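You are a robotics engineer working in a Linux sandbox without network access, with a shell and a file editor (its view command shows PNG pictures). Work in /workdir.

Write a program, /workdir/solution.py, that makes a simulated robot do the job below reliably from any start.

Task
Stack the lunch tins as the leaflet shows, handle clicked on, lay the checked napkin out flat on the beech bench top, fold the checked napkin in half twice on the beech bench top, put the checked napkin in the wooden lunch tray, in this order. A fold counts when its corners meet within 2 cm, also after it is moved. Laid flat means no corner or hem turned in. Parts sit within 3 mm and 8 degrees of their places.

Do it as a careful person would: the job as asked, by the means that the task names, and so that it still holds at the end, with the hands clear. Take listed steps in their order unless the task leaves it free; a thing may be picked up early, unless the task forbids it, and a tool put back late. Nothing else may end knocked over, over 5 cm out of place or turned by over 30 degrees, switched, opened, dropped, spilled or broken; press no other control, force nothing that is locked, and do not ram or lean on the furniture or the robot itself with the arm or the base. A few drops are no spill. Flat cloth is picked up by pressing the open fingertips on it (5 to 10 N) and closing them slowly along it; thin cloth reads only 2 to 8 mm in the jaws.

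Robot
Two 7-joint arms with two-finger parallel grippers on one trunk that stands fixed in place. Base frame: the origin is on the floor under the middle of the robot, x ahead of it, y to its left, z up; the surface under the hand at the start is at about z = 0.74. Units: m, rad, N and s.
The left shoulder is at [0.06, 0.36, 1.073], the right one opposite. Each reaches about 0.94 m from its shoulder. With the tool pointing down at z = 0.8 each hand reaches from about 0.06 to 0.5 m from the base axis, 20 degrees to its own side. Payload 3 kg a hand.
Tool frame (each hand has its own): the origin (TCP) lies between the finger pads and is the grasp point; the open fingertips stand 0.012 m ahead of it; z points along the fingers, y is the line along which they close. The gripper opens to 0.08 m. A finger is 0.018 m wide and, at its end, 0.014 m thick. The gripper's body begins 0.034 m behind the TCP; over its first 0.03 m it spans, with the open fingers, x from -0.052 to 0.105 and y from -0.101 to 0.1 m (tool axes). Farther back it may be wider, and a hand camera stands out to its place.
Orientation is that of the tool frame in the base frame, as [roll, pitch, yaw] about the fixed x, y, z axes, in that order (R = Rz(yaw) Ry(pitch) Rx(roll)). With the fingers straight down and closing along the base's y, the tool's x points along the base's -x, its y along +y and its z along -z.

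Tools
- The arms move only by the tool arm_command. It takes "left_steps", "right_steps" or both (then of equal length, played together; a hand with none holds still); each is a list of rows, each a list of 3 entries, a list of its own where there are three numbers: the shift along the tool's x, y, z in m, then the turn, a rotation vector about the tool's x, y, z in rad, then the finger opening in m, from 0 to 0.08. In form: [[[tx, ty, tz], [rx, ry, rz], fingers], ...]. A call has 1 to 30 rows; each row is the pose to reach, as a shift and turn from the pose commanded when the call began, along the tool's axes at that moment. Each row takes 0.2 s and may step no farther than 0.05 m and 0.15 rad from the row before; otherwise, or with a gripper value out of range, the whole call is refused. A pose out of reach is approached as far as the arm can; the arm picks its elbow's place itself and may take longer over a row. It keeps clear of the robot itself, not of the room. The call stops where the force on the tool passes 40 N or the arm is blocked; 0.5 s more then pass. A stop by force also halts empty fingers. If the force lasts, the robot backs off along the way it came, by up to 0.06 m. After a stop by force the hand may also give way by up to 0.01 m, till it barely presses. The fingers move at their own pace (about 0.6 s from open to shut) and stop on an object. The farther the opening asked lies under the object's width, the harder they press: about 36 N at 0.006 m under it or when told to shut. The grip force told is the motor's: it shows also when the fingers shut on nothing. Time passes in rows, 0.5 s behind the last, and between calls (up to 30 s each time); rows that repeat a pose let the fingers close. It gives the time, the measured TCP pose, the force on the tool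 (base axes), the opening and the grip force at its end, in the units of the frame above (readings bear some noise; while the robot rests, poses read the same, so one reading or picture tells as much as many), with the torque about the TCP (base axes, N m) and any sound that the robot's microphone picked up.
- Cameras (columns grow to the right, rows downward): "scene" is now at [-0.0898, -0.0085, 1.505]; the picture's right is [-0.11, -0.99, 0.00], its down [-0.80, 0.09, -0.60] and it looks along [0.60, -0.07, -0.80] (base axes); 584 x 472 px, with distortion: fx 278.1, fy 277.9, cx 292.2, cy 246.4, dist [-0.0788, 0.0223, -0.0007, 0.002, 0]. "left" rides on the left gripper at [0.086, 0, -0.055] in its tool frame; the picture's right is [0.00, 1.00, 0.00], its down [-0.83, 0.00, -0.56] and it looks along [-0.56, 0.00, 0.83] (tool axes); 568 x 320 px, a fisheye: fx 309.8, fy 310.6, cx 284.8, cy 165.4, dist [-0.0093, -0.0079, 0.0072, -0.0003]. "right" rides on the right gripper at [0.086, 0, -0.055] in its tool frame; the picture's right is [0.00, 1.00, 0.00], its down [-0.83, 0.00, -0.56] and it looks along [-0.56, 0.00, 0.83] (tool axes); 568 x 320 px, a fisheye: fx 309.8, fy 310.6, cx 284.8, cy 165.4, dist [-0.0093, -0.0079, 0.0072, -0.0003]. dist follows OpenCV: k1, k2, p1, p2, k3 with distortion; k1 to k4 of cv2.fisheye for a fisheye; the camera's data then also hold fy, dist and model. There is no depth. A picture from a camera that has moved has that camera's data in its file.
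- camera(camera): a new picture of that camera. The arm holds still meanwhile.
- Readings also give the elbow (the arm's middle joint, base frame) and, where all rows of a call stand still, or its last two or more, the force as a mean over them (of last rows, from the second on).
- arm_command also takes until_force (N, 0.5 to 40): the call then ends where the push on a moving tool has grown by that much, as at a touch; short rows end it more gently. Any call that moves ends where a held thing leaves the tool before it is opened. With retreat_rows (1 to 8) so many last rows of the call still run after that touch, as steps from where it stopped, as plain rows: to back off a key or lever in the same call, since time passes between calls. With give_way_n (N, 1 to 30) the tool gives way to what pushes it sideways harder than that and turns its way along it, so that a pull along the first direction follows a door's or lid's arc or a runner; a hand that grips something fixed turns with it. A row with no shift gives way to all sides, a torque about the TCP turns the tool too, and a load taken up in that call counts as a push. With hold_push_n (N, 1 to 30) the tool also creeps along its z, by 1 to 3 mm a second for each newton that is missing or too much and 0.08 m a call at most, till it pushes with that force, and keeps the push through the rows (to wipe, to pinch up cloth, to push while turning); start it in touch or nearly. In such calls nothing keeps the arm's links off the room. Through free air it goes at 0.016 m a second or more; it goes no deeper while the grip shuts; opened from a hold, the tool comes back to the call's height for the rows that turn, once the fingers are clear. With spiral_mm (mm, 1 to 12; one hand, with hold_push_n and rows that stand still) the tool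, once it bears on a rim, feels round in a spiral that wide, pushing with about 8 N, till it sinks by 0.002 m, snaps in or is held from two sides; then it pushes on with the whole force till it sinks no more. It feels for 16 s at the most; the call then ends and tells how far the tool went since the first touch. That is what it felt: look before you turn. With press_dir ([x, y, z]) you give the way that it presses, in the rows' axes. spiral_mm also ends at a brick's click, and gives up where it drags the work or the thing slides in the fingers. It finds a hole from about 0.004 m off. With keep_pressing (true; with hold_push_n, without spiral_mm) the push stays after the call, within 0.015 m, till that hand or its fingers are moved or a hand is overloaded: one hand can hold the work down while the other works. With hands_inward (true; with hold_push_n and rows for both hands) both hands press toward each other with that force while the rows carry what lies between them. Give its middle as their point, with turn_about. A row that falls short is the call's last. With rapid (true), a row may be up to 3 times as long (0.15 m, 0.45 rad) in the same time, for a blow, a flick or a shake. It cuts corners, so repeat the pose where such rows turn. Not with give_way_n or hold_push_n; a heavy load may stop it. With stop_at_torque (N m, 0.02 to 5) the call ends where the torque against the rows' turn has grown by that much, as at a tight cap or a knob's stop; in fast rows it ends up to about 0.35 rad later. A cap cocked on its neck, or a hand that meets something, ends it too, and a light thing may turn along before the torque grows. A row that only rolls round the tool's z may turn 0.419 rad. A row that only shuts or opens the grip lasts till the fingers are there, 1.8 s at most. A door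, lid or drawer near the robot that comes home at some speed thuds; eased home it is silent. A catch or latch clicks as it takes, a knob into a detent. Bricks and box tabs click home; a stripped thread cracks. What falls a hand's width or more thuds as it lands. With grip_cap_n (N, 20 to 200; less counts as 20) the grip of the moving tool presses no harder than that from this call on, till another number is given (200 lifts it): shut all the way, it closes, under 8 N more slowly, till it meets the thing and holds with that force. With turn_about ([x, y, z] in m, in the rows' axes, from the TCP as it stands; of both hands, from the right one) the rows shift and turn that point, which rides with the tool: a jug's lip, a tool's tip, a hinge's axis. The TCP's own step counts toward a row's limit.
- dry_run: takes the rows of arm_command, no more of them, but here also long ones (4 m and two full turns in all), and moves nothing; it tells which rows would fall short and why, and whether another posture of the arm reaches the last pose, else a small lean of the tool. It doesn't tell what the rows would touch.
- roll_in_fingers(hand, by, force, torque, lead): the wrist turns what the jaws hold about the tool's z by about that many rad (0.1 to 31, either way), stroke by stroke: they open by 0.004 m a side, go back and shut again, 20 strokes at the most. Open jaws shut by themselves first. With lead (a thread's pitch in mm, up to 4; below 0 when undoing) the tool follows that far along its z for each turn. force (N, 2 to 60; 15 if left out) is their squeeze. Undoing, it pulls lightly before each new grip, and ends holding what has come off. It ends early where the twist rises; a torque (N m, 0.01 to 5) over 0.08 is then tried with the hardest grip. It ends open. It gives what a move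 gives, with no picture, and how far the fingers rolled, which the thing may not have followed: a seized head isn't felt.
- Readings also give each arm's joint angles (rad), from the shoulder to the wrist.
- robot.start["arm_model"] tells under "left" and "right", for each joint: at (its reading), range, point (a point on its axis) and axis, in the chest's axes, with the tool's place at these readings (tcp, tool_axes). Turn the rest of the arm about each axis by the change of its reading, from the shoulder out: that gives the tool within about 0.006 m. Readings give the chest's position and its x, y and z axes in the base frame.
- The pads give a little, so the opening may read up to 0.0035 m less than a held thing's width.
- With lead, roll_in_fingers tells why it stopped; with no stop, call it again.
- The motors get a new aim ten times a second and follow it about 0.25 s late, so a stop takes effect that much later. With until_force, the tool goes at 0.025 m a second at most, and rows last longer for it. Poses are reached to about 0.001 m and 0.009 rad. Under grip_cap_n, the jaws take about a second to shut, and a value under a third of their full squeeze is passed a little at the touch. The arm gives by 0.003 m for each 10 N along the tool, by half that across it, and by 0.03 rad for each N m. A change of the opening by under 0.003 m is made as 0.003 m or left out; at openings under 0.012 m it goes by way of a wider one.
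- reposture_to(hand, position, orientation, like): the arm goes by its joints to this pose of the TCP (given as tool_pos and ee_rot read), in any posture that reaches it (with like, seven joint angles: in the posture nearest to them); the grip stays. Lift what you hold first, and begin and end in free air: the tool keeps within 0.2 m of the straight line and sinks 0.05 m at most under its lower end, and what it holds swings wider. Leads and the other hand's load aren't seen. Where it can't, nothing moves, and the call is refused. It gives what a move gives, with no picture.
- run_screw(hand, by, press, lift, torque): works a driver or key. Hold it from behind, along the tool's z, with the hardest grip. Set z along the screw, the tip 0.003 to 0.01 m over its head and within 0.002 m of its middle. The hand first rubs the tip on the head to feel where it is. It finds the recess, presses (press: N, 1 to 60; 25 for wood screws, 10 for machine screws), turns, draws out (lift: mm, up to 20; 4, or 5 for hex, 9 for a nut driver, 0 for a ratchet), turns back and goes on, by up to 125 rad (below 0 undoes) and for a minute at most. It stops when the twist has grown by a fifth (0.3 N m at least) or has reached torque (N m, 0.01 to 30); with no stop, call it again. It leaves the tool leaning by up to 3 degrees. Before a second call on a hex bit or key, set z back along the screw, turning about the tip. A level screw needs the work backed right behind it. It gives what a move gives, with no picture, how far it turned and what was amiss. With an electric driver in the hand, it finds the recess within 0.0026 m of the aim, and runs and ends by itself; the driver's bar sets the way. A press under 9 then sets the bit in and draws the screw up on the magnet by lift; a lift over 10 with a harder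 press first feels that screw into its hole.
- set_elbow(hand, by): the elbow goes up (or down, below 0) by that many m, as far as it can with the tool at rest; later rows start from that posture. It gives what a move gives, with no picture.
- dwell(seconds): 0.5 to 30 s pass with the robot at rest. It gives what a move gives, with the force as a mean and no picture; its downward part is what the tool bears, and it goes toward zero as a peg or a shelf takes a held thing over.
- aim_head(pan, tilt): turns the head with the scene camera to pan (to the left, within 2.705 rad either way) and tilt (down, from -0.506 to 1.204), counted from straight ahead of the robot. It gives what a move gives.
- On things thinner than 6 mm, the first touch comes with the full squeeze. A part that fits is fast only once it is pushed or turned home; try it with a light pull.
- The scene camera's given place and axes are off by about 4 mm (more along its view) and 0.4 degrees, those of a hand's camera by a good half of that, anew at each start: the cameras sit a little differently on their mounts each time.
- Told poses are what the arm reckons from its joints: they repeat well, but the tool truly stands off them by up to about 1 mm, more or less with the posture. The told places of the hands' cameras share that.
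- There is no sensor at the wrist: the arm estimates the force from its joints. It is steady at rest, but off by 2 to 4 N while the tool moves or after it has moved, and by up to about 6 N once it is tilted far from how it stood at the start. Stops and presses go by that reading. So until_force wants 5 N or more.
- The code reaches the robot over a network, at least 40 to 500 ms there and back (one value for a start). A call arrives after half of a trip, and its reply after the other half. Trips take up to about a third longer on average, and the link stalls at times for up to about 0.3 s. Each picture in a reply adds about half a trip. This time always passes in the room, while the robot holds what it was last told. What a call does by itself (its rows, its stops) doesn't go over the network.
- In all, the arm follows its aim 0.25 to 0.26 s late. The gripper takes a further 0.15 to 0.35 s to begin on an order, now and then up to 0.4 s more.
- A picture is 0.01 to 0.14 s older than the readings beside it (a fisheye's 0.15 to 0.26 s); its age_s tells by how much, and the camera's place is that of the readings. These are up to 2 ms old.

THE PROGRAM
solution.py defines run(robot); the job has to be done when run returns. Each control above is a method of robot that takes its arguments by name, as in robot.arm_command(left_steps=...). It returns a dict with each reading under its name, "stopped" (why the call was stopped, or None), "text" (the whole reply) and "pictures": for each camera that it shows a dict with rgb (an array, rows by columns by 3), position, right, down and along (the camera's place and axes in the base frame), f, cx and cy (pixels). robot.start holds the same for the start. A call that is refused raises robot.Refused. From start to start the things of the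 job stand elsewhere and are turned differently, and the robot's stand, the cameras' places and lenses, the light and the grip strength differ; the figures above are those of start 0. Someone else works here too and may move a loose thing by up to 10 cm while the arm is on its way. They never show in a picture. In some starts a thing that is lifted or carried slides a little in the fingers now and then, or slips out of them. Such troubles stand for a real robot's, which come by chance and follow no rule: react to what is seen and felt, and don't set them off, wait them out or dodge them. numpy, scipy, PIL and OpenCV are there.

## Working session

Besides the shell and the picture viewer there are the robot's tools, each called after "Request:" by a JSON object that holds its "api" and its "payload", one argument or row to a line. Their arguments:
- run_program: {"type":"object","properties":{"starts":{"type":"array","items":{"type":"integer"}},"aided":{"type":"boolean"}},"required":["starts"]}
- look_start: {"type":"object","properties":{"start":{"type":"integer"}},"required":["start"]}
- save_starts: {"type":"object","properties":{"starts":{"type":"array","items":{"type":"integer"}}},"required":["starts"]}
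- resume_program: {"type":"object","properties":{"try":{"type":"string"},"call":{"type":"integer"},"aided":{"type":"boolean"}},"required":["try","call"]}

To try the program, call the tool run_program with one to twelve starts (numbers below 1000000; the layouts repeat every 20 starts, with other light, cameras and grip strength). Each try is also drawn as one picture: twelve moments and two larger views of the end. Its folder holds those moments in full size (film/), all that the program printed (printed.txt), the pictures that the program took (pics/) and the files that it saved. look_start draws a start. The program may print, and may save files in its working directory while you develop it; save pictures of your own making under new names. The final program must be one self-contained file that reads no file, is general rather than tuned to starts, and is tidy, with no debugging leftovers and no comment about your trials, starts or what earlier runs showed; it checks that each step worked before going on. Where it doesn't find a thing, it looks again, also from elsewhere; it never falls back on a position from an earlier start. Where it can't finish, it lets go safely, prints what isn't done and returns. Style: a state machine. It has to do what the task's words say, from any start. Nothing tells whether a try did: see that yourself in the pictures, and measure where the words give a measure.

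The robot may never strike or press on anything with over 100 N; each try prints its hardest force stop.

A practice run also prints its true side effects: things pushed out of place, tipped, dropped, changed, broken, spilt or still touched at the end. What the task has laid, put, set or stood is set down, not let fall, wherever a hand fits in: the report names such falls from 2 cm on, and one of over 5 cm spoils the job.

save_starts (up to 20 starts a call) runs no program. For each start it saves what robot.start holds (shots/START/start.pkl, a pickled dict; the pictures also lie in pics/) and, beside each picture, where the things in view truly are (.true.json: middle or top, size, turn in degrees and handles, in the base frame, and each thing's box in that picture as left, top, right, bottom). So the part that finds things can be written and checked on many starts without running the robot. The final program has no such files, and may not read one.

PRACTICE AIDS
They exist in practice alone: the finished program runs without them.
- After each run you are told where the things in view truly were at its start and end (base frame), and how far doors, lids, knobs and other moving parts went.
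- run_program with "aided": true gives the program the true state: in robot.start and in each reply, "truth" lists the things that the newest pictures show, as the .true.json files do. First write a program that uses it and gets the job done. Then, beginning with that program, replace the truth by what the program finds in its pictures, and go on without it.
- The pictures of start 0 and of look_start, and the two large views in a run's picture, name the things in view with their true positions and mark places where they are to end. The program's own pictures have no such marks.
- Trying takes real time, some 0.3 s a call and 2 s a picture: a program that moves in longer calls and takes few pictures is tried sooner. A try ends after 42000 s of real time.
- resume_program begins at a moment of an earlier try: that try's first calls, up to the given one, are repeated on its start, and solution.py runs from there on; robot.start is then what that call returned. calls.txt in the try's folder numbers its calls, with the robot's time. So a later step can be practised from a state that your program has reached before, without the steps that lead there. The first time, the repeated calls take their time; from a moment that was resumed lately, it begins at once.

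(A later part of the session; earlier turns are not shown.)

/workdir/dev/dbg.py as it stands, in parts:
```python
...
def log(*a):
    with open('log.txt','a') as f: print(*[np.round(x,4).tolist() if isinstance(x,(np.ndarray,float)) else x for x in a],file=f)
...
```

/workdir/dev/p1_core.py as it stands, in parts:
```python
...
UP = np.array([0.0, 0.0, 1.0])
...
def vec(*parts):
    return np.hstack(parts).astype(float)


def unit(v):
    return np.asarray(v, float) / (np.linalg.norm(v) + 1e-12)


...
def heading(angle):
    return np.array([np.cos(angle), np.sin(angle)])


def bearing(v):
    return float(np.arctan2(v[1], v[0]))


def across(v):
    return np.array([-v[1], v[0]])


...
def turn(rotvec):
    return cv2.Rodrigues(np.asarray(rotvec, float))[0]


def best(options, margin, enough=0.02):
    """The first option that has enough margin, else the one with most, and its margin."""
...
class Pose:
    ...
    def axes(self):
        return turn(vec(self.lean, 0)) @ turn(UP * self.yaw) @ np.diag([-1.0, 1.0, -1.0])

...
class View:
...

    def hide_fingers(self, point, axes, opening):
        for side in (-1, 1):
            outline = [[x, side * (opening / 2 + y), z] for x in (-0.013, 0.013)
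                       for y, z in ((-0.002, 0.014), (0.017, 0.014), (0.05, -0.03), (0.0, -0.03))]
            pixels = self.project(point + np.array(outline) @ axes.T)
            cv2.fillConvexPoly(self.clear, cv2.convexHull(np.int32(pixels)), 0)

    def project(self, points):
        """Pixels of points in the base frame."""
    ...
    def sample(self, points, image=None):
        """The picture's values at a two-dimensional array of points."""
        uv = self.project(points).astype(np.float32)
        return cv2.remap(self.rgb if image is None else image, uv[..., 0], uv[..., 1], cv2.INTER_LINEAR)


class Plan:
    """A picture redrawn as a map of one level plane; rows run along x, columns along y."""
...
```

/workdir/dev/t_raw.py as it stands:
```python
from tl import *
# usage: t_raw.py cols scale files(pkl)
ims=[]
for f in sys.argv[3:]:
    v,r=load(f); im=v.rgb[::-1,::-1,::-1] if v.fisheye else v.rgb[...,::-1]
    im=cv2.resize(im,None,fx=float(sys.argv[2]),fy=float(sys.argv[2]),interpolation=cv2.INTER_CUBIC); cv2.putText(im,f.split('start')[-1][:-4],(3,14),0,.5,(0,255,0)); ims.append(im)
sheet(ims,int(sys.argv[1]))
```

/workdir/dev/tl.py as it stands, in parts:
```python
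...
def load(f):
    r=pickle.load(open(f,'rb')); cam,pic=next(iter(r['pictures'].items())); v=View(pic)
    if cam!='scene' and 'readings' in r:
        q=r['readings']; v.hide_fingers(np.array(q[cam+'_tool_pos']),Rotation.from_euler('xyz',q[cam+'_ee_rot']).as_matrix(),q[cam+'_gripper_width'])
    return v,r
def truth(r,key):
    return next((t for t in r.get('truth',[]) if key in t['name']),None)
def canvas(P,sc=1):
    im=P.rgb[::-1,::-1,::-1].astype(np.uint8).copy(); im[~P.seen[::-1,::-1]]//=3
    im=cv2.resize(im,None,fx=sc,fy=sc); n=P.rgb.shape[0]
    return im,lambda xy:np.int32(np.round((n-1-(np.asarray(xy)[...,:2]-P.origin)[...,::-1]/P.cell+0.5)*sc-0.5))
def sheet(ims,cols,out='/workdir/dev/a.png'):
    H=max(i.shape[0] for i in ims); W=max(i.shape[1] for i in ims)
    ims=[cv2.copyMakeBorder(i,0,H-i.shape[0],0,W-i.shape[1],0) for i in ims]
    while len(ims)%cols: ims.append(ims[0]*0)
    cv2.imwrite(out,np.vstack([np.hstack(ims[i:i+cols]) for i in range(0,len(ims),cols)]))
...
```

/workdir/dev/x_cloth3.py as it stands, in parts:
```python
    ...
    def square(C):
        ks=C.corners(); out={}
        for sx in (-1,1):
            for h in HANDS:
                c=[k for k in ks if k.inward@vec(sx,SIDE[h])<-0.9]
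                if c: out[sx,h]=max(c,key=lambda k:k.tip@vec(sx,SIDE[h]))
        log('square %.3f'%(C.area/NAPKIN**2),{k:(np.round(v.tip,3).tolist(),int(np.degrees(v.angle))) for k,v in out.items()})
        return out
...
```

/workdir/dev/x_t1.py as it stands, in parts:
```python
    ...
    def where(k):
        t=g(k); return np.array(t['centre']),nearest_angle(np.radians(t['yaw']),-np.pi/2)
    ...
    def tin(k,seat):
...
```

View /workdir/dev/a.png

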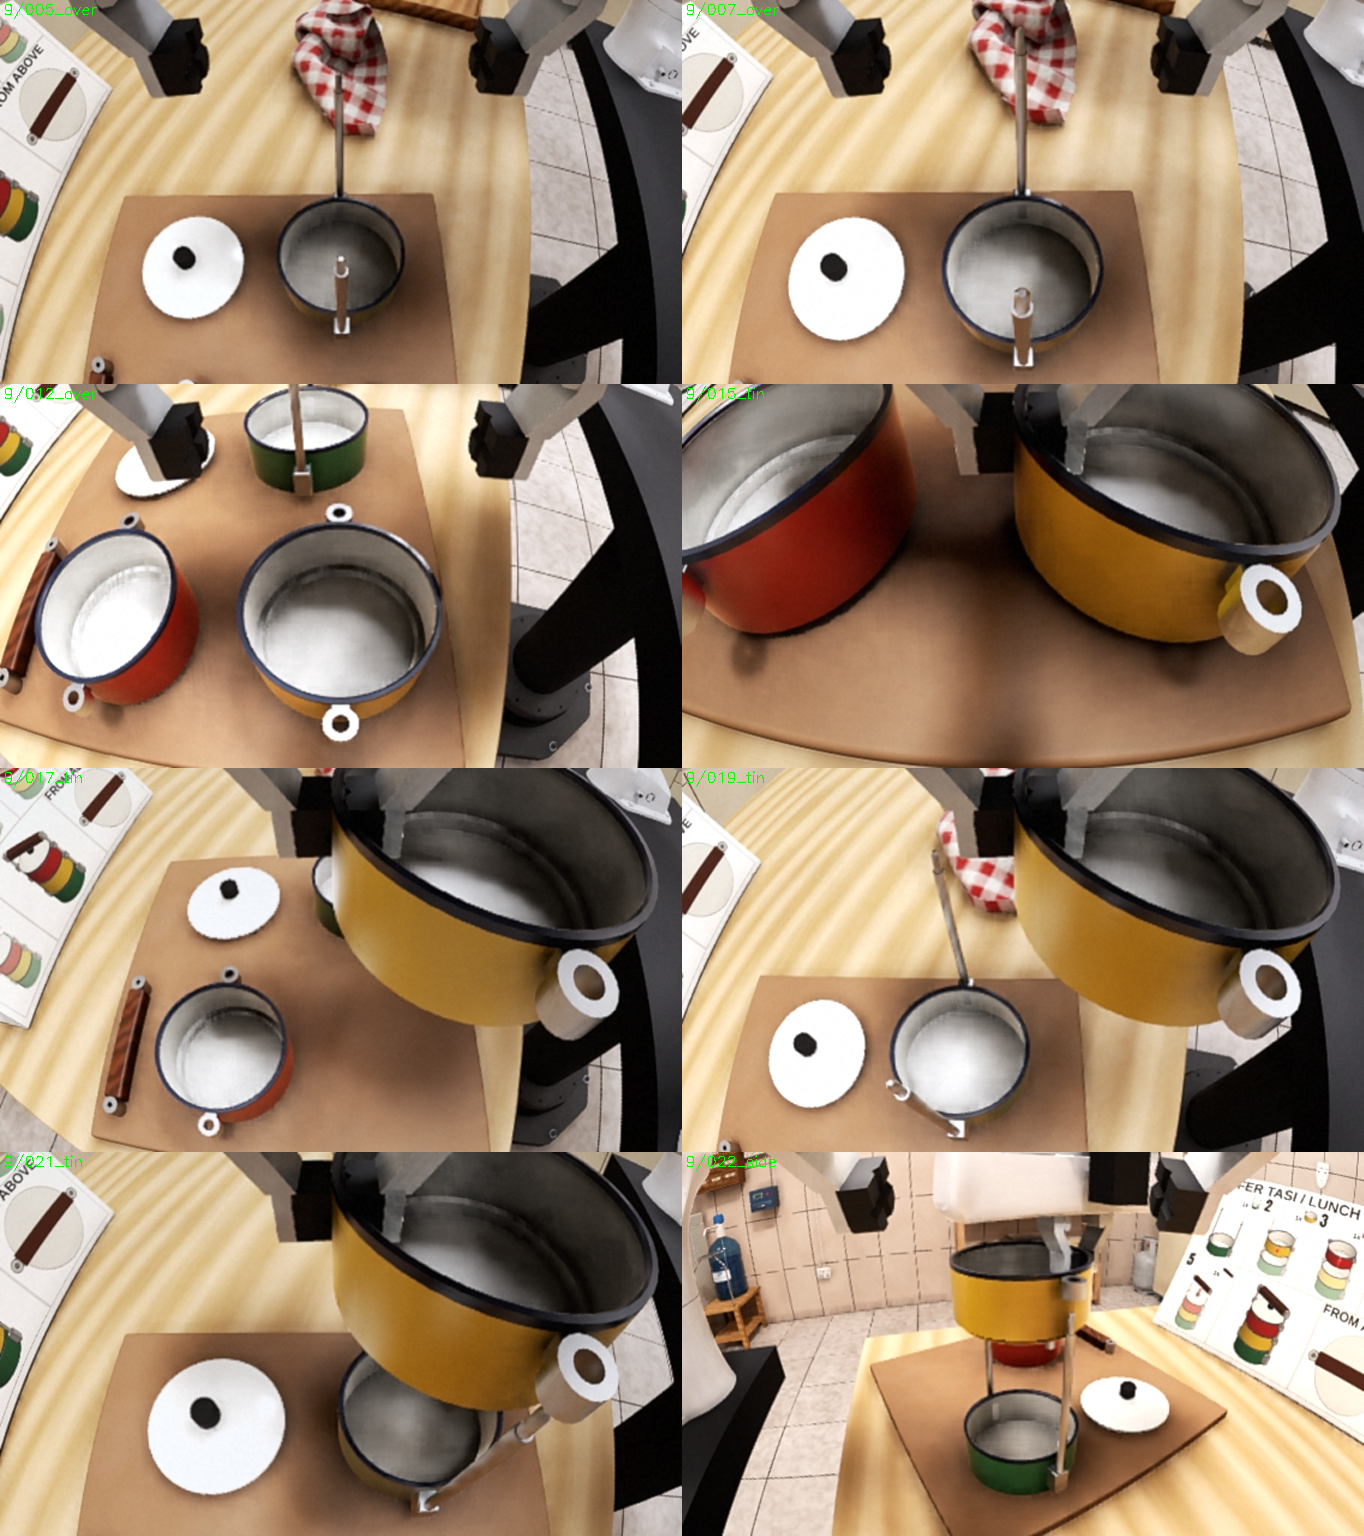

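```bash
cd /workdir
cd dev; git init -q . 2>/dev/null; mv p4_clothsee.py p6_clothsee.py; mv p6_napkin.py p7_napkin.py
python3 - <<'E'
s=open('p1_core.py').read()
s=s.replace('''    def hide_fingers(self, point, axes, opening):
        for side in (-1, 1):
            outline = [[x, side * (opening / 2 + y), z] for x in (-0.013, 0.013)
                       for y, z in ((-0.002, 0.014), (0.017, 0.014), (0.05, -0.03), (0.0, -0.03))]
            pixels = self.project(point + np.array(outline) @ axes.T)
            cv2.fillConvexPoly(self.clear, cv2.convexHull(np.int32(pixels)), 0)
''','''    def hide(self, points):
        """Leave out the part of the picture that a solid with these outer points covers."""
        cv2.fillConvexPoly(self.clear, cv2.convexHull(np.int32(self.project(points))), 0)

    def hide_fingers(self, point, axes, opening):
        for side in (-1, 1):
            outline = [[x, side * (opening / 2 + y), z] for x in (-0.013, 0.013)
                       for y, z in ((-0.002, 0.014), (0.017, 0.014), (0.05, -0.03), (0.0, -0.03))]
            self.hide(point + np.array(outline) @ axes.T)
''')
open('p1_core.py','w').write(s)
E
cat > p4_partsee.py <<'E'


# ---------------------------------------------------------------- seeing the tins

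RODS = np.array([[-0.056, 0.0, 0.0], [0.056, 0.0, 0.0]])
TIN_RADIUS = 0.048
TIN_HEIGHT = 0.045
TIER = 0.04
ROD_TOP = 0.157


@dataclass(frozen=True)
class Frame:
    """Where a part is: the middle of its top, and its axes, with x through its holes or rods and z up."""
    point: np.ndarray
    axes: np.ndarray

    @property
    def yaw(self):
        return bearing(self.axes[:, 0])

    def place(self, points):
        return self.point + np.asarray(points) @ self.axes.T

    def moved(self, shift, rotvec):
        return Frame(self.point + shift, turn(rotvec) @ self.axes)

    def carried(self, before, after):
        """Where it gets to when it is held while the hand goes from one pose to another."""
        swing = after.axes @ before.axes.T
        return Frame(after.point + swing @ (self.point - before.point), swing @ self.axes)


def upright(xy, z, yaw=0.0):
    return Frame(vec(xy, z), turn(UP * yaw))


def ring(centre, radius, width, count, flat=False):
    """Rows of point, direction, half width and flatness that describe a level ring with an edge on either side."""
    return np.array([vec(centre + radius * vec(heading(a), 0), across(heading(a)), 0, width / 2, flat)
                     for a in np.linspace(0, 2 * np.pi, count, endpoint=False)])


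def bar(start, end, width, count, flat=False):
    """The same for a straight piece."""
    return np.array([vec(p, unit(np.subtract(end, start)), width / 2, flat) for p in np.linspace(start, end, count)])


RIM = ring(-0.001 * UP, 0.0463, 0.0038, 90)
EYELETS = np.vstack([ring(rod - 0.004 * UP, 0.0053, 0.0034, 24, True) for rod in RODS])
SOCKETS = np.vstack([ring(rod, 0.0046, 0.0048, 24, True) for rod in RODS])


def rods(rim_height):
    """The carrier's rods above the rim of its topmost tin."""
    top = UP * (ROD_TOP - rim_height)
    return np.vstack([piece for rod in RODS for piece in (bar(rod + 0.004 * UP, rod + top - 0.015 * UP, 0.0058, 24),
                                                          bar(rod + top - 0.011 * UP, rod + top - 0.002 * UP, 0.004, 8))])


class Edges:
    """Fits the rings and bars of a part to the edges in a picture."""

    def __init__(self, view):
        self.view = view
        self.image = np.log(cv2.GaussianBlur(view.rgb.astype(np.float32), (0, 0), 0.6) + 20)

    def _profiles(self, shape, frame, offsets):
        """The pieces in view, their normals in the picture, and how well both their edges show at offsets along those."""
        view = self.view
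        points, ways = frame.place(shape[:, :3]), shape[:, 3:6] @ frame.axes.T
        sides = np.cross(ways, np.where(shape[:, 7:] > 0, frame.axes[:, 2], points - view.place))
        sides *= shape[:, 6:7] / np.linalg.norm(sides, axis=1, keepdims=True)
        normals = (view.project(points + 1e-4 * ways) - view.project(points))[:, ::-1] * (-1, 1)
        normals /= np.linalg.norm(normals, axis=1, keepdims=True)
        seen = view.sample(points[None], view.clear)[0] > 0.99
        strengths = []
        for edge in (points + sides, points - sides):
            ends = [np.float32(view.project(edge)[:, None] + (offsets[:, None] + d) * normals[:, None]) for d in (-0.6, 0.6)]
            a, b = (cv2.remap(self.image, uv, None, cv2.INTER_LINEAR, borderMode=cv2.BORDER_REPLICATE) for uv in ends)
            change = np.linalg.norm(a - b, axis=-1)
            strengths.append(change / (change + 0.25))
        return points[seen], normals[seen], np.mean(strengths, 0)[seen]

    def strength(self, shape, frame, leeway=0.0):
        """How well the shape shows there, from 0 to 1, give or take a few pixels."""
        profiles = self._profiles(shape, frame, np.linspace(-leeway, leeway, 5))[2]
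        return float(profiles.max(1).sum() / max(len(profiles), len(shape) / 4))

    def turned(self, shape, frame):
        """The frame turned about its z to where the shape shows best."""
        frames = [frame.moved(0, frame.axes[:, 2] * angle) for angle in np.radians(np.arange(-90, 90, 1.5))]
        return max(frames, key=lambda f: self.strength(shape, f, 1.0))

    def fit(self, shape, frame, doubt, reach=6.0):
        """The frame moved onto the edges nearby; doubt tells how far off its three shifts and three turns may be."""
        moved = np.zeros(6)
        for spread in np.geomspace(reach, 0.7, 14):
            offsets = np.linspace(-2.5, 2.5, 41) * spread
            points, normals, profiles = self._profiles(shape, frame, offsets)
            if not len(points):
                break
            odds = profiles ** 6 * np.exp(-0.5 * (offsets / spread) ** 2) + 1e-12
            misses = odds @ offsets / odds.sum(1)
            scatter = odds @ offsets ** 2 / odds.sum(1) - misses ** 2
            weights = profiles.max(1) ** 2 / (scatter + 0.3 * spread ** 2 + misses ** 2)
            motions = [np.eye(3)[k] + 0 * points for k in range(3)] + [np.cross(e, points - frame.point) for e in np.eye(3)]
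            slopes = np.array([((self.view.project(points + 1e-4 * m) - self.view.project(points)) * normals).sum(1) / 1e-4
                               for m in motions])
            prior = 1 / np.square(doubt)
            step = np.linalg.solve(slopes * weights @ slopes.T + np.diag(prior), slopes * weights @ misses - prior * moved)
            frame, moved = frame.moved(step[:3], step[3:]), moved + step
        return frame
E
cat >> tl.py <<'E'
def overlay(v,items,box=None,sc=3):
    im=cv2.resize(v.rgb[...,::-1],None,fx=sc,fy=sc,interpolation=cv2.INTER_CUBIC); allp=[]
    for shape,fr in items:
        pts,ways=fr.place(shape[:,:3]),shape[:,3:6]@fr.axes.T
        sides=np.cross(ways,np.where(shape[:,7:]>0,fr.axes[:,2],pts-v.place)); sides*=shape[:,6:7]/np.linalg.norm(sides,axis=1,keepdims=True)
        for e in (pts+sides,pts-sides):
            for p in (v.project(e)+0.5)*sc-0.5: cv2.circle(im,np.int32(p*16),16,(0,255,0),-1,cv2.LINE_AA,4); allp.append(p)
    lo=np.int32(np.clip(np.min(allp,0)-15,0,None)); hi=np.int32(np.max(allp,0)+15)
    return np.ascontiguousarray(im[lo[1]:hi[1],lo[0]:hi[0]][::-1,::-1])
def true_frame(r,key,z=None):
    t=truth(r,key); return upright(t['centre'][:2],t['foot_top_z'][1] if z is None else z,np.radians(t['yaw']))
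def diff(a,b):
    return np.round((a.point-b.point)*1000,1).tolist(),np.round(np.degrees(Rotation.from_matrix(a.axes@b.axes.T).as_rotvec()),1).tolist()
STAND=(0.02,0.02,0.003,1e-5,1e-5,0.2); HELD=(0.005,0.005,0.005,0.05,0.05,0.05)
E
cat > t_fit.py <<'E'
from tl import *
ims=[]
for s in (1,9):
  for n,key,z,shape,d in (('005','green',0.792,np.vstack([RIM,rods(0.04)]),STAND),('007','green',0.792,np.vstack([RIM,rods(0.04)]),STAND),('019','green',0.792,np.vstack([RIM,rods(0.04)]),STAND),('010','yellow',None,np.vstack([RIM,EYELETS]),STAND),('012','yellow',None,np.vstack([RIM,EYELETS]),STAND),('015','yellow',None,np.vstack([RIM,EYELETS]),HELD),('019','yellow',None,np.vstack([RIM,EYELETS]),HELD),('021','yellow',None,np.vstack([RIM,EYELETS]),HELD),('048','red en',None,np.vstack([RIM,EYELETS]),HELD)):
    v,r=load(glob.glob(f'../runs/024_start{s}/{n}_*.pkl')[0]); E=Edges(v); f0=true_frame(r,key,z); f=E.fit(shape,f0,d,6 if d is STAND else 10)
    print(s,n,key,diff(f,f0),round(E.strength(shape,f),2))
    if s==9 and n in('007','012','021') : ims.append(overlay(v,[(shape,f)],sc=3))
H=max(i.shape[0] for i in ims); cv2.imwrite('a.png',np.hstack([cv2.copyMakeBorder(i,0,H-i.shape[0],0,0,0) for i in ims]))
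E
python3 t_fit.py
```

```text
1 005 green ([2.2, 3.4, 4.6], [-0.0, 0.0, 0.0]) 0.57
1 007 green ([2.8, 2.8, 4.0], [0.0, 0.0, -0.1]) 0.58
1 019 green ([1.9, 2.4, 4.6], [-0.0, 0.0, 0.4]) 0.57
1 010 yellow ([2.4, 4.6, 5.0], [-0.0, 0.0, -0.1]) 0.59
1 012 yellow ([3.7, 2.4, 4.1], [-0.0, 0.0, -0.2]) 0.58
1 015 yellow ([-1.8, 0.1, -0.9], [0.6, 3.1, 0.8]) 0.52
1 019 yellow ([-2.5, -0.6, -1.7], [0.8, 2.5, 0.7]) 0.47
1 021 yellow ([-1.2, 0.1, -1.8], [0.8, 1.8, 1.7]) 0.44
1 048 red en ([-1.3, 0.5, -2.2], [1.1, 1.7, 1.6]) 0.45
9 005 green ([-1.3, 3.6, -1.2], [-0.0, 0.0, 0.4]) 0.6
9 007 green ([-0.7, 3.2, -1.4], [-0.0, 0.0, 0.0]) 0.56
9 019 green ([-1.7, 3.7, -1.5], [0.0, -0.0, 0.8]) 0.58
9 010 yellow ([-2.2, 3.8, -1.1], [-0.0, 0.0, 0.3]) 0.6
9 012 yellow ([-0.7, 2.2, -1.1], [-0.0, 0.0, 0.1]) 0.6
9 015 yellow ([-2.7, -0.8, -5.6], [0.2, 3.7, 1.2]) 0.51
9 019 yellow ([-3.0, -1.1, -5.4], [0.1, 2.3, 2.1]) 0.53
9 021 yellow ([-3.2, -1.8, -5.5], [0.3, 3.0, 1.2]) 0.54
9 048 red en ([1.4, 2.9, -0.0], [2.4, -1.9, 0.6]) 0.56
```

View /workdir/dev/a.png

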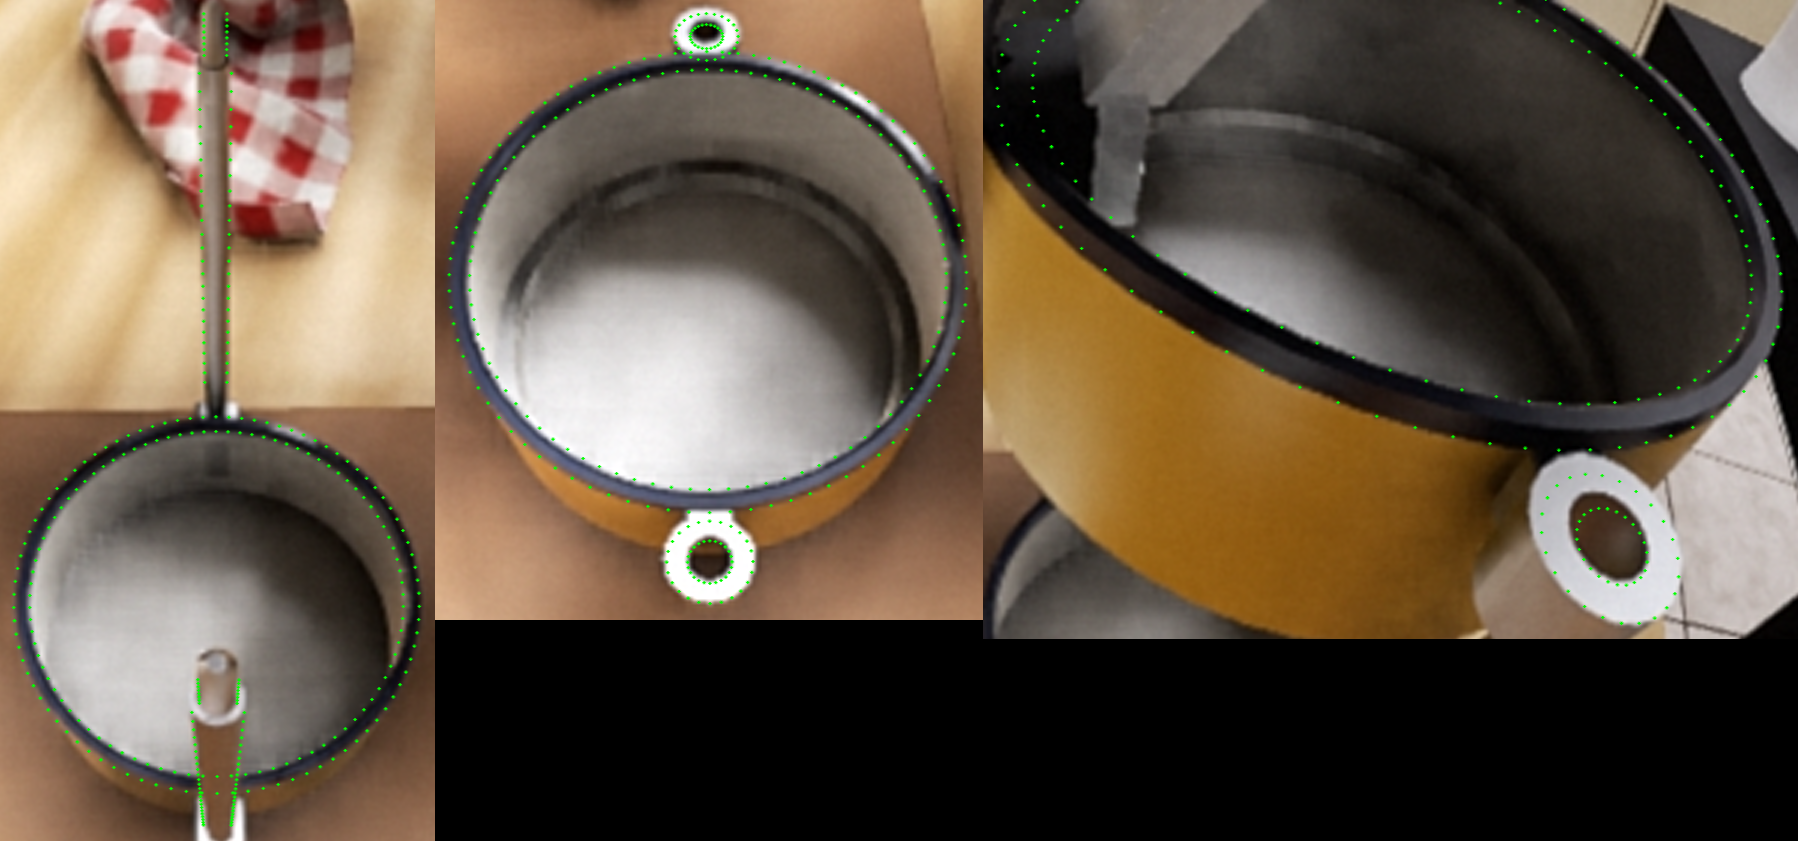

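```bash
cd /workdir/dev; python3 - <<'E'
s=open('p4_partsee.py').read()
a=s.index('def ring('); b=s.index('class Edges')
s=s[:a]+'''def ring(centre, radius, width, height, count):
    """Rows of point, direction, width and height that describe a level ring with an edge on either side."""
    return np.array([vec(centre + radius * vec(heading(a), 0), across(heading(a)), 0, width, height)
                     for a in np.linspace(0, 2 * np.pi, count, endpoint=False)])


def bar(start, end, width, height, count):
    """The same for a straight piece."""
    return np.array([vec(p, unit(np.subtract(end, start)), width, height) for p in np.linspace(start, end, count)])


RIM = ring(-0.001 * UP, 0.0463, 0.003, 0.003, 90)
EYELETS = np.vstack([ring(rod - 0.003 * UP, 0.0054, 0.0032, 0, 24) for rod in RODS])
SOCKETS = np.vstack([ring(rod, 0.0046, 0.0048, 0, 24) for rod in RODS])


def rods(rim_height):
    """The carrier's rods above the rim of its topmost tin."""
    top = UP * (ROD_TOP - rim_height)
    return np.vstack([piece for rod in RODS for piece in (bar(rod + 0.004 * UP, rod + top - 0.015 * UP, 0.0058, 0, 24),
                                                          bar(rod + top - 0.011 * UP, rod + top - 0.002 * UP, 0.004, 0, 8))])


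'''+s[b:]
s=s.replace('''        sides = np.cross(ways, np.where(shape[:, 7:] > 0, frame.axes[:, 2], points - view.place))
        sides *= shape[:, 6:7] / np.linalg.norm(sides, axis=1, keepdims=True)
''','''        sides = np.cross(ways, points - view.place)
        sides /= np.linalg.norm(sides, axis=1, keepdims=True)
        steep = (sides @ frame.axes[:, 2:]) ** 2
        sides *= np.sqrt(shape[:, 6:7] ** 2 * (1 - steep) + shape[:, 7:] ** 2 * steep) / 2
''')
open('p4_partsee.py','w').write(s)
s=open('tl.py').read()
s=s.replace('''sides=np.cross(ways,np.where(shape[:,7:]>0,fr.axes[:,2],pts-v.place)); sides*=shape[:,6:7]/np.linalg.norm(sides,axis=1,keepdims=True)''','''sides=np.cross(ways,pts-v.place); sides/=np.linalg.norm(sides,axis=1,keepdims=True); st=(sides@fr.axes[:,2:])**2; sides*=np.sqrt(shape[:,6:7]**2*(1-st)+shape[:,7:]**2*st)/2''')
open('tl.py','w').write(s)
E
cat > t_dims.py <<'E'
from tl import *
data=[]
for s in (1,9):
  for n,key,z,d in (('005','green',0.792,STAND),('007','green',0.792,STAND),('019','green',0.792,STAND),('010','yellow',None,STAND),('012','yellow',None,STAND),('039','red en',None,STAND),('015','yellow',None,HELD),('019','yellow',None,HELD),('021','yellow',None,HELD),('048','red en',None,HELD)):
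    v,r=load(glob.glob(f'../runs/024_start{s}/{n}_*.pkl')[0]); data.append([s,n,key,Edges(v),true_frame(r,key,z),d,true_frame(r,key,z)])
P=dict(R=46.3,w=3,h=3,ez=2.5,er=5.4,ew=3.2,rod=5.8,tip=4)
def shapes(P):
    p={k:v/1000 for k,v in P.items()}
    rim=ring(-0.001*UP,p['R'],p['w'],p['h'],90); ey=np.vstack([ring(rod-p['ez']*UP,p['er'],p['ew'],0,24) for rod in RODS]); top=UP*0.117
    rd=np.vstack([q for rod in RODS for q in (bar(rod+0.004*UP,rod+top-0.015*UP,p['rod'],0,24),bar(rod+top-0.011*UP,rod+top-0.002*UP,p['tip'],0,8))])
    return np.vstack([rim,ey]),np.vstack([rim,rd])
def total(P,keep=False,reach=2):
    t,c=shapes(P); S=0
    for e in data:
        sh=c if e[2]=='green' else t; f=e[3].fit(sh,e[4],e[5],reach); S+=e[3].strength(sh,f)
        if keep: e[4]=f
    return S/len(data)
print(total(P,True,10))
for step in (0.4,0.4,0.2,0.1):
    for k in P:
        vals=[total({**P,k:P[k]+d}) for d in (-step,0,step)]; P[k]+=(np.argmax(vals)-1)*step
    print({k:round(float(v),2) for k,v in P.items()},total(P,True))
t,c=shapes(P)
for e in data:
    sh=c if e[2]=='green' else t; f=e[3].fit(sh,e[6],e[5],10); print(e[:3],diff(f,e[6]),round(e[3].strength(sh,f),2))
E
time python3 t_dims.py
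```

```text
0.5719446405768395
{'R': 46.7, 'w': 3.4, 'h': 3.4, 'ez': 2.1, 'er': 5.4, 'ew': 3.6, 'rod': 5.4, 'tip': 3.6} 0.610824492573738
{'R': 46.7, 'w': 3.4, 'h': 3.4, 'ez': 1.7, 'er': 5.4, 'ew': 3.6, 'rod': 5.4, 'tip': 3.6} 0.6176463842391968
{'R': 46.7, 'w': 3.4, 'h': 3.6, 'ez': 1.5, 'er': 5.4, 'ew': 3.8, 'rod': 5.6, 'tip': 3.8} 0.6199953019618988
{'R': 46.7, 'w': 3.3, 'h': 3.6, 'ez': 1.4, 'er': 5.5, 'ew': 3.8, 'rod': 5.5, 'tip': 3.8} 0.6212590724229813
[1, '005', 'green'] ([2.2, 2.4, 2.5], [-0.0, 0.0, 0.0]) 0.58
[1, '007', 'green'] ([2.7, 2.0, 2.2], [0.0, 0.0, -0.1]) 0.58
[1, '019', 'green'] ([2.4, 1.8, 2.8], [-0.0, 0.0, -0.1]) 0.58
[1, '010', 'yellow'] ([2.4, 3.9, 2.2], [-0.0, 0.0, -0.1]) 0.6
[1, '012', 'yellow'] ([3.7, 1.8, 2.3], [0.0, 0.0, -0.2]) 0.64
[1, '039', 'red en'] ([2.7, 2.2, 2.4], [0.0, 0.0, 0.0]) 0.64
[1, '015', 'yellow'] ([1.7, 2.1, 2.3], [0.0, 0.9, -0.8]) 0.64
[1, '019', 'yellow'] ([1.9, 1.8, 2.1], [0.5, 0.1, -1.0]) 0.58
[1, '021', 'yellow'] ([2.9, 2.4, 1.9], [0.1, -0.8, -0.0]) 0.59
[1, '048', 'red en'] ([2.9, 2.8, 1.7], [0.1, -1.2, 0.4]) 0.59
[9, '005', 'green'] ([-1.0, 2.6, -3.3], [-0.0, 0.0, 0.4]) 0.61
[9, '007', 'green'] ([-0.5, 2.4, -3.2], [-0.0, 0.0, 0.0]) 0.58
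[9, '019', 'green'] ([-1.1, 3.2, -3.3], [-0.0, 0.0, 0.5]) 0.59
[9, '010', 'yellow'] ([-2.0, 3.2, -4.0], [0.0, 0.0, 0.3]) 0.63
[9, '012', 'yellow'] ([-0.5, 1.6, -2.7], [0.0, 0.0, 0.1]) 0.67
[9, '039', 'red en'] ([-0.7, 2.3, -3.0], [0.0, 0.0, 0.2]) 0.67
[9, '015', 'yellow'] ([0.0, 1.8, -2.7], [0.4, 0.9, -0.0]) 0.66
[9, '019', 'yellow'] ([-0.3, 1.9, -2.2], [0.6, 0.1, 0.1]) 0.67
[9, '021', 'yellow'] ([-0.6, 0.9, -2.5], [0.6, 0.6, -0.3]) 0.65
[9, '048', 'red en'] ([-0.1, 1.5, -3.5], [0.6, 0.2, 0.4]) 0.63
real	1m2.774s
user	1m2.368s
sys	0m0.114s
```

```bash
cd /workdir/dev; python3 - <<'E'
s=open('p4_partsee.py').read()
s=s.replace("RIM = ring(-0.001 * UP, 0.0463, 0.003, 0.003, 90)","RIM = ring(-0.001 * UP, 0.0467, 0.0033, 0.0036, 90)")
s=s.replace("ring(rod - 0.003 * UP, 0.0054, 0.0032, 0, 24)","ring(rod - 0.0014 * UP, 0.0055, 0.0038, 0, 24)")
s=s.replace("0.0058, 0, 24","0.0055, 0, 24").replace("0.004, 0, 8","0.0038, 0, 8")
open('p4_partsee.py','w').write(s)
E
cat > t_held.py <<'E'
from tl import *
def tool(r):
    q=r['readings']; return np.array(q['left_tool_pos']),Rotation.from_euler('xyz',q['left_ee_rot']).as_matrix()
ims=[]
for zb,rb in ((None,None),(0.0395,0.048),(0.040,0.048),(0.0405,0.048)):
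  print('bottom',zb,rb)
  for s in (1,9):
   for key,ns in (('yellow',('017','019','021')),('red en',('044','046','048'))):
    out=[];S=[]
    for n in ns:
        v,r=load(glob.glob(f'../runs/024_start{s}/{n}_*.pkl')[0]); E=Edges(v); p,A=tool(r)
        f0=Frame(p+A@[0,0.0465*np.sign(A[:,1]@(np.array(truth(r,key)['centre'])-p)),-0.007],A@np.diag([-1.,1,-1]))
        sh=np.vstack([RIM,EYELETS])
        if zb:
            b=ring(-zb*UP,rb,0,0,120); w=f0.place(b[:,:3]); b=b[((w-f0.place(-zb*UP))*(v.place-w)).sum(1)>0]; sh=np.vstack([sh,b])
        f=E.fit(sh,f0,HELD,10); out.append((f.place(RODS-[0,0,0.01])-p)@A*1000); S.append(E.strength(sh,f))
        if zb==0.04 and n==ns[-1]: ims.append(overlay(v,[(sh,f)],sc=1.5))
    out=np.array(out); print(s,key,np.round(out.mean(0),1).tolist(),'range',np.round(np.ptp(out,axis=0),1).tolist(),np.round(np.mean(S),3))
sheet(ims,2)
E
python3 t_held.py
```

```text
bottom None None
1 yellow [[58.3, -43.0, 0.9], [-53.7, -43.7, 1.4]] range [[0.2, 0.5, 0.3], [0.2, 1.7, 0.4]] 0.585
1 red en [[58.2, -43.1, 1.3], [-53.8, -43.6, 1.8]] range [[0.7, 0.4, 0.2], [0.7, 2.0, 0.2]] 0.592
9 yellow [[58.1, -45.2, 4.8], [-53.9, -45.5, 6.0]] range [[0.4, 0.4, 0.2], [0.4, 1.2, 0.3]] 0.656
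9 red en [[58.0, -45.2, 6.8], [-53.9, -46.1, 8.1]] range [[0.8, 1.0, 0.5], [0.8, 2.0, 0.5]] 0.643
bottom 0.0395 0.048
1 yellow [[58.2, -43.0, 1.0], [-53.8, -43.3, 0.9]] range [[0.2, 0.8, 0.7], [0.2, 0.5, 0.6]] 0.548
1 red en [[58.1, -43.2, 1.5], [-53.9, -43.3, 1.4]] range [[0.4, 0.1, 0.7], [0.4, 0.9, 0.7]] 0.557
9 yellow [[57.8, -45.5, 5.2], [-54.2, -45.2, 5.5]] range [[0.0, 0.2, 0.6], [0.0, 0.5, 0.1]] 0.587
9 red en [[57.7, -45.5, 7.3], [-54.3, -45.6, 7.4]] range [[0.4, 0.6, 0.7], [0.4, 1.0, 0.7]] 0.582
bottom 0.04 0.048
1 yellow [[58.0, -43.2, 1.2], [-54.0, -43.3, 0.6]] range [[0.3, 0.8, 0.8], [0.3, 0.6, 0.9]] 0.549
1 red en [[57.9, -43.4, 1.7], [-54.1, -43.3, 1.1]] range [[0.5, 0.1, 0.7], [0.5, 0.9, 0.8]] 0.558
9 yellow [[57.6, -45.7, 5.5], [-54.4, -45.2, 5.3]] range [[0.1, 0.3, 0.6], [0.0, 0.5, 0.2]] 0.581
9 red en [[57.5, -45.7, 7.6], [-54.5, -45.6, 7.3]] range [[0.4, 0.6, 0.7], [0.4, 1.1, 0.7]] 0.579
bottom 0.0405 0.048
1 yellow [[57.9, -43.3, 1.3], [-54.1, -43.3, 0.2]] range [[0.5, 0.9, 1.0], [0.5, 0.6, 1.5]] 0.545
1 red en [[57.8, -43.6, 1.9], [-54.2, -43.3, 0.8]] range [[0.4, 0.2, 0.7], [0.4, 0.9, 0.8]] 0.555
9 yellow [[57.4, -46.0, 5.7], [-54.6, -45.2, 5.1]] range [[0.1, 0.3, 0.6], [0.1, 0.6, 0.3]] 0.578
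9 red en [[57.4, -45.9, 7.8], [-54.6, -45.6, 7.1]] range [[0.3, 0.6, 0.8], [0.3, 1.1, 0.7]] 0.575
```

View /workdir/dev/a.png

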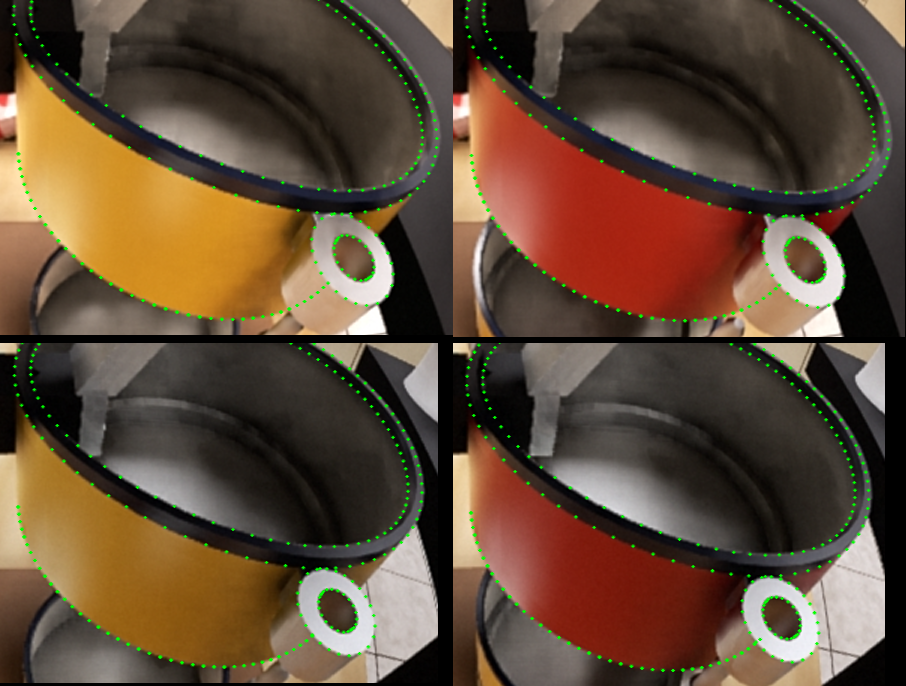

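```bash
cd /workdir/dev; cat > t_sv.py <<'E'
from tl import *
ims=[]
for s in (1,2,4,6,9,10,11,12,16,17):
    row=[]
    for n,c in (('002',(0.6,0.2)),('003',(0.6,-0.35))):
        v,r=load(f'../runs/008_start{s}/{n}_survey.pkl'); im,px=canvas(Plan(v,c,0.45,0.74,0.0033)); row.append(im)
    v,r=load(f'../runs/008_start{s}/004_survey.pkl'); row.append(cv2.resize(v.rgb[80:380,100:500,::-1],(273,273)))
    im=np.hstack(row); cv2.putText(im,str(s),(3,14),0,.5,(0,255,0)); ims.append(im)
sheet(ims,2)
E
python3 t_sv.py
```

```text
(no output)
```

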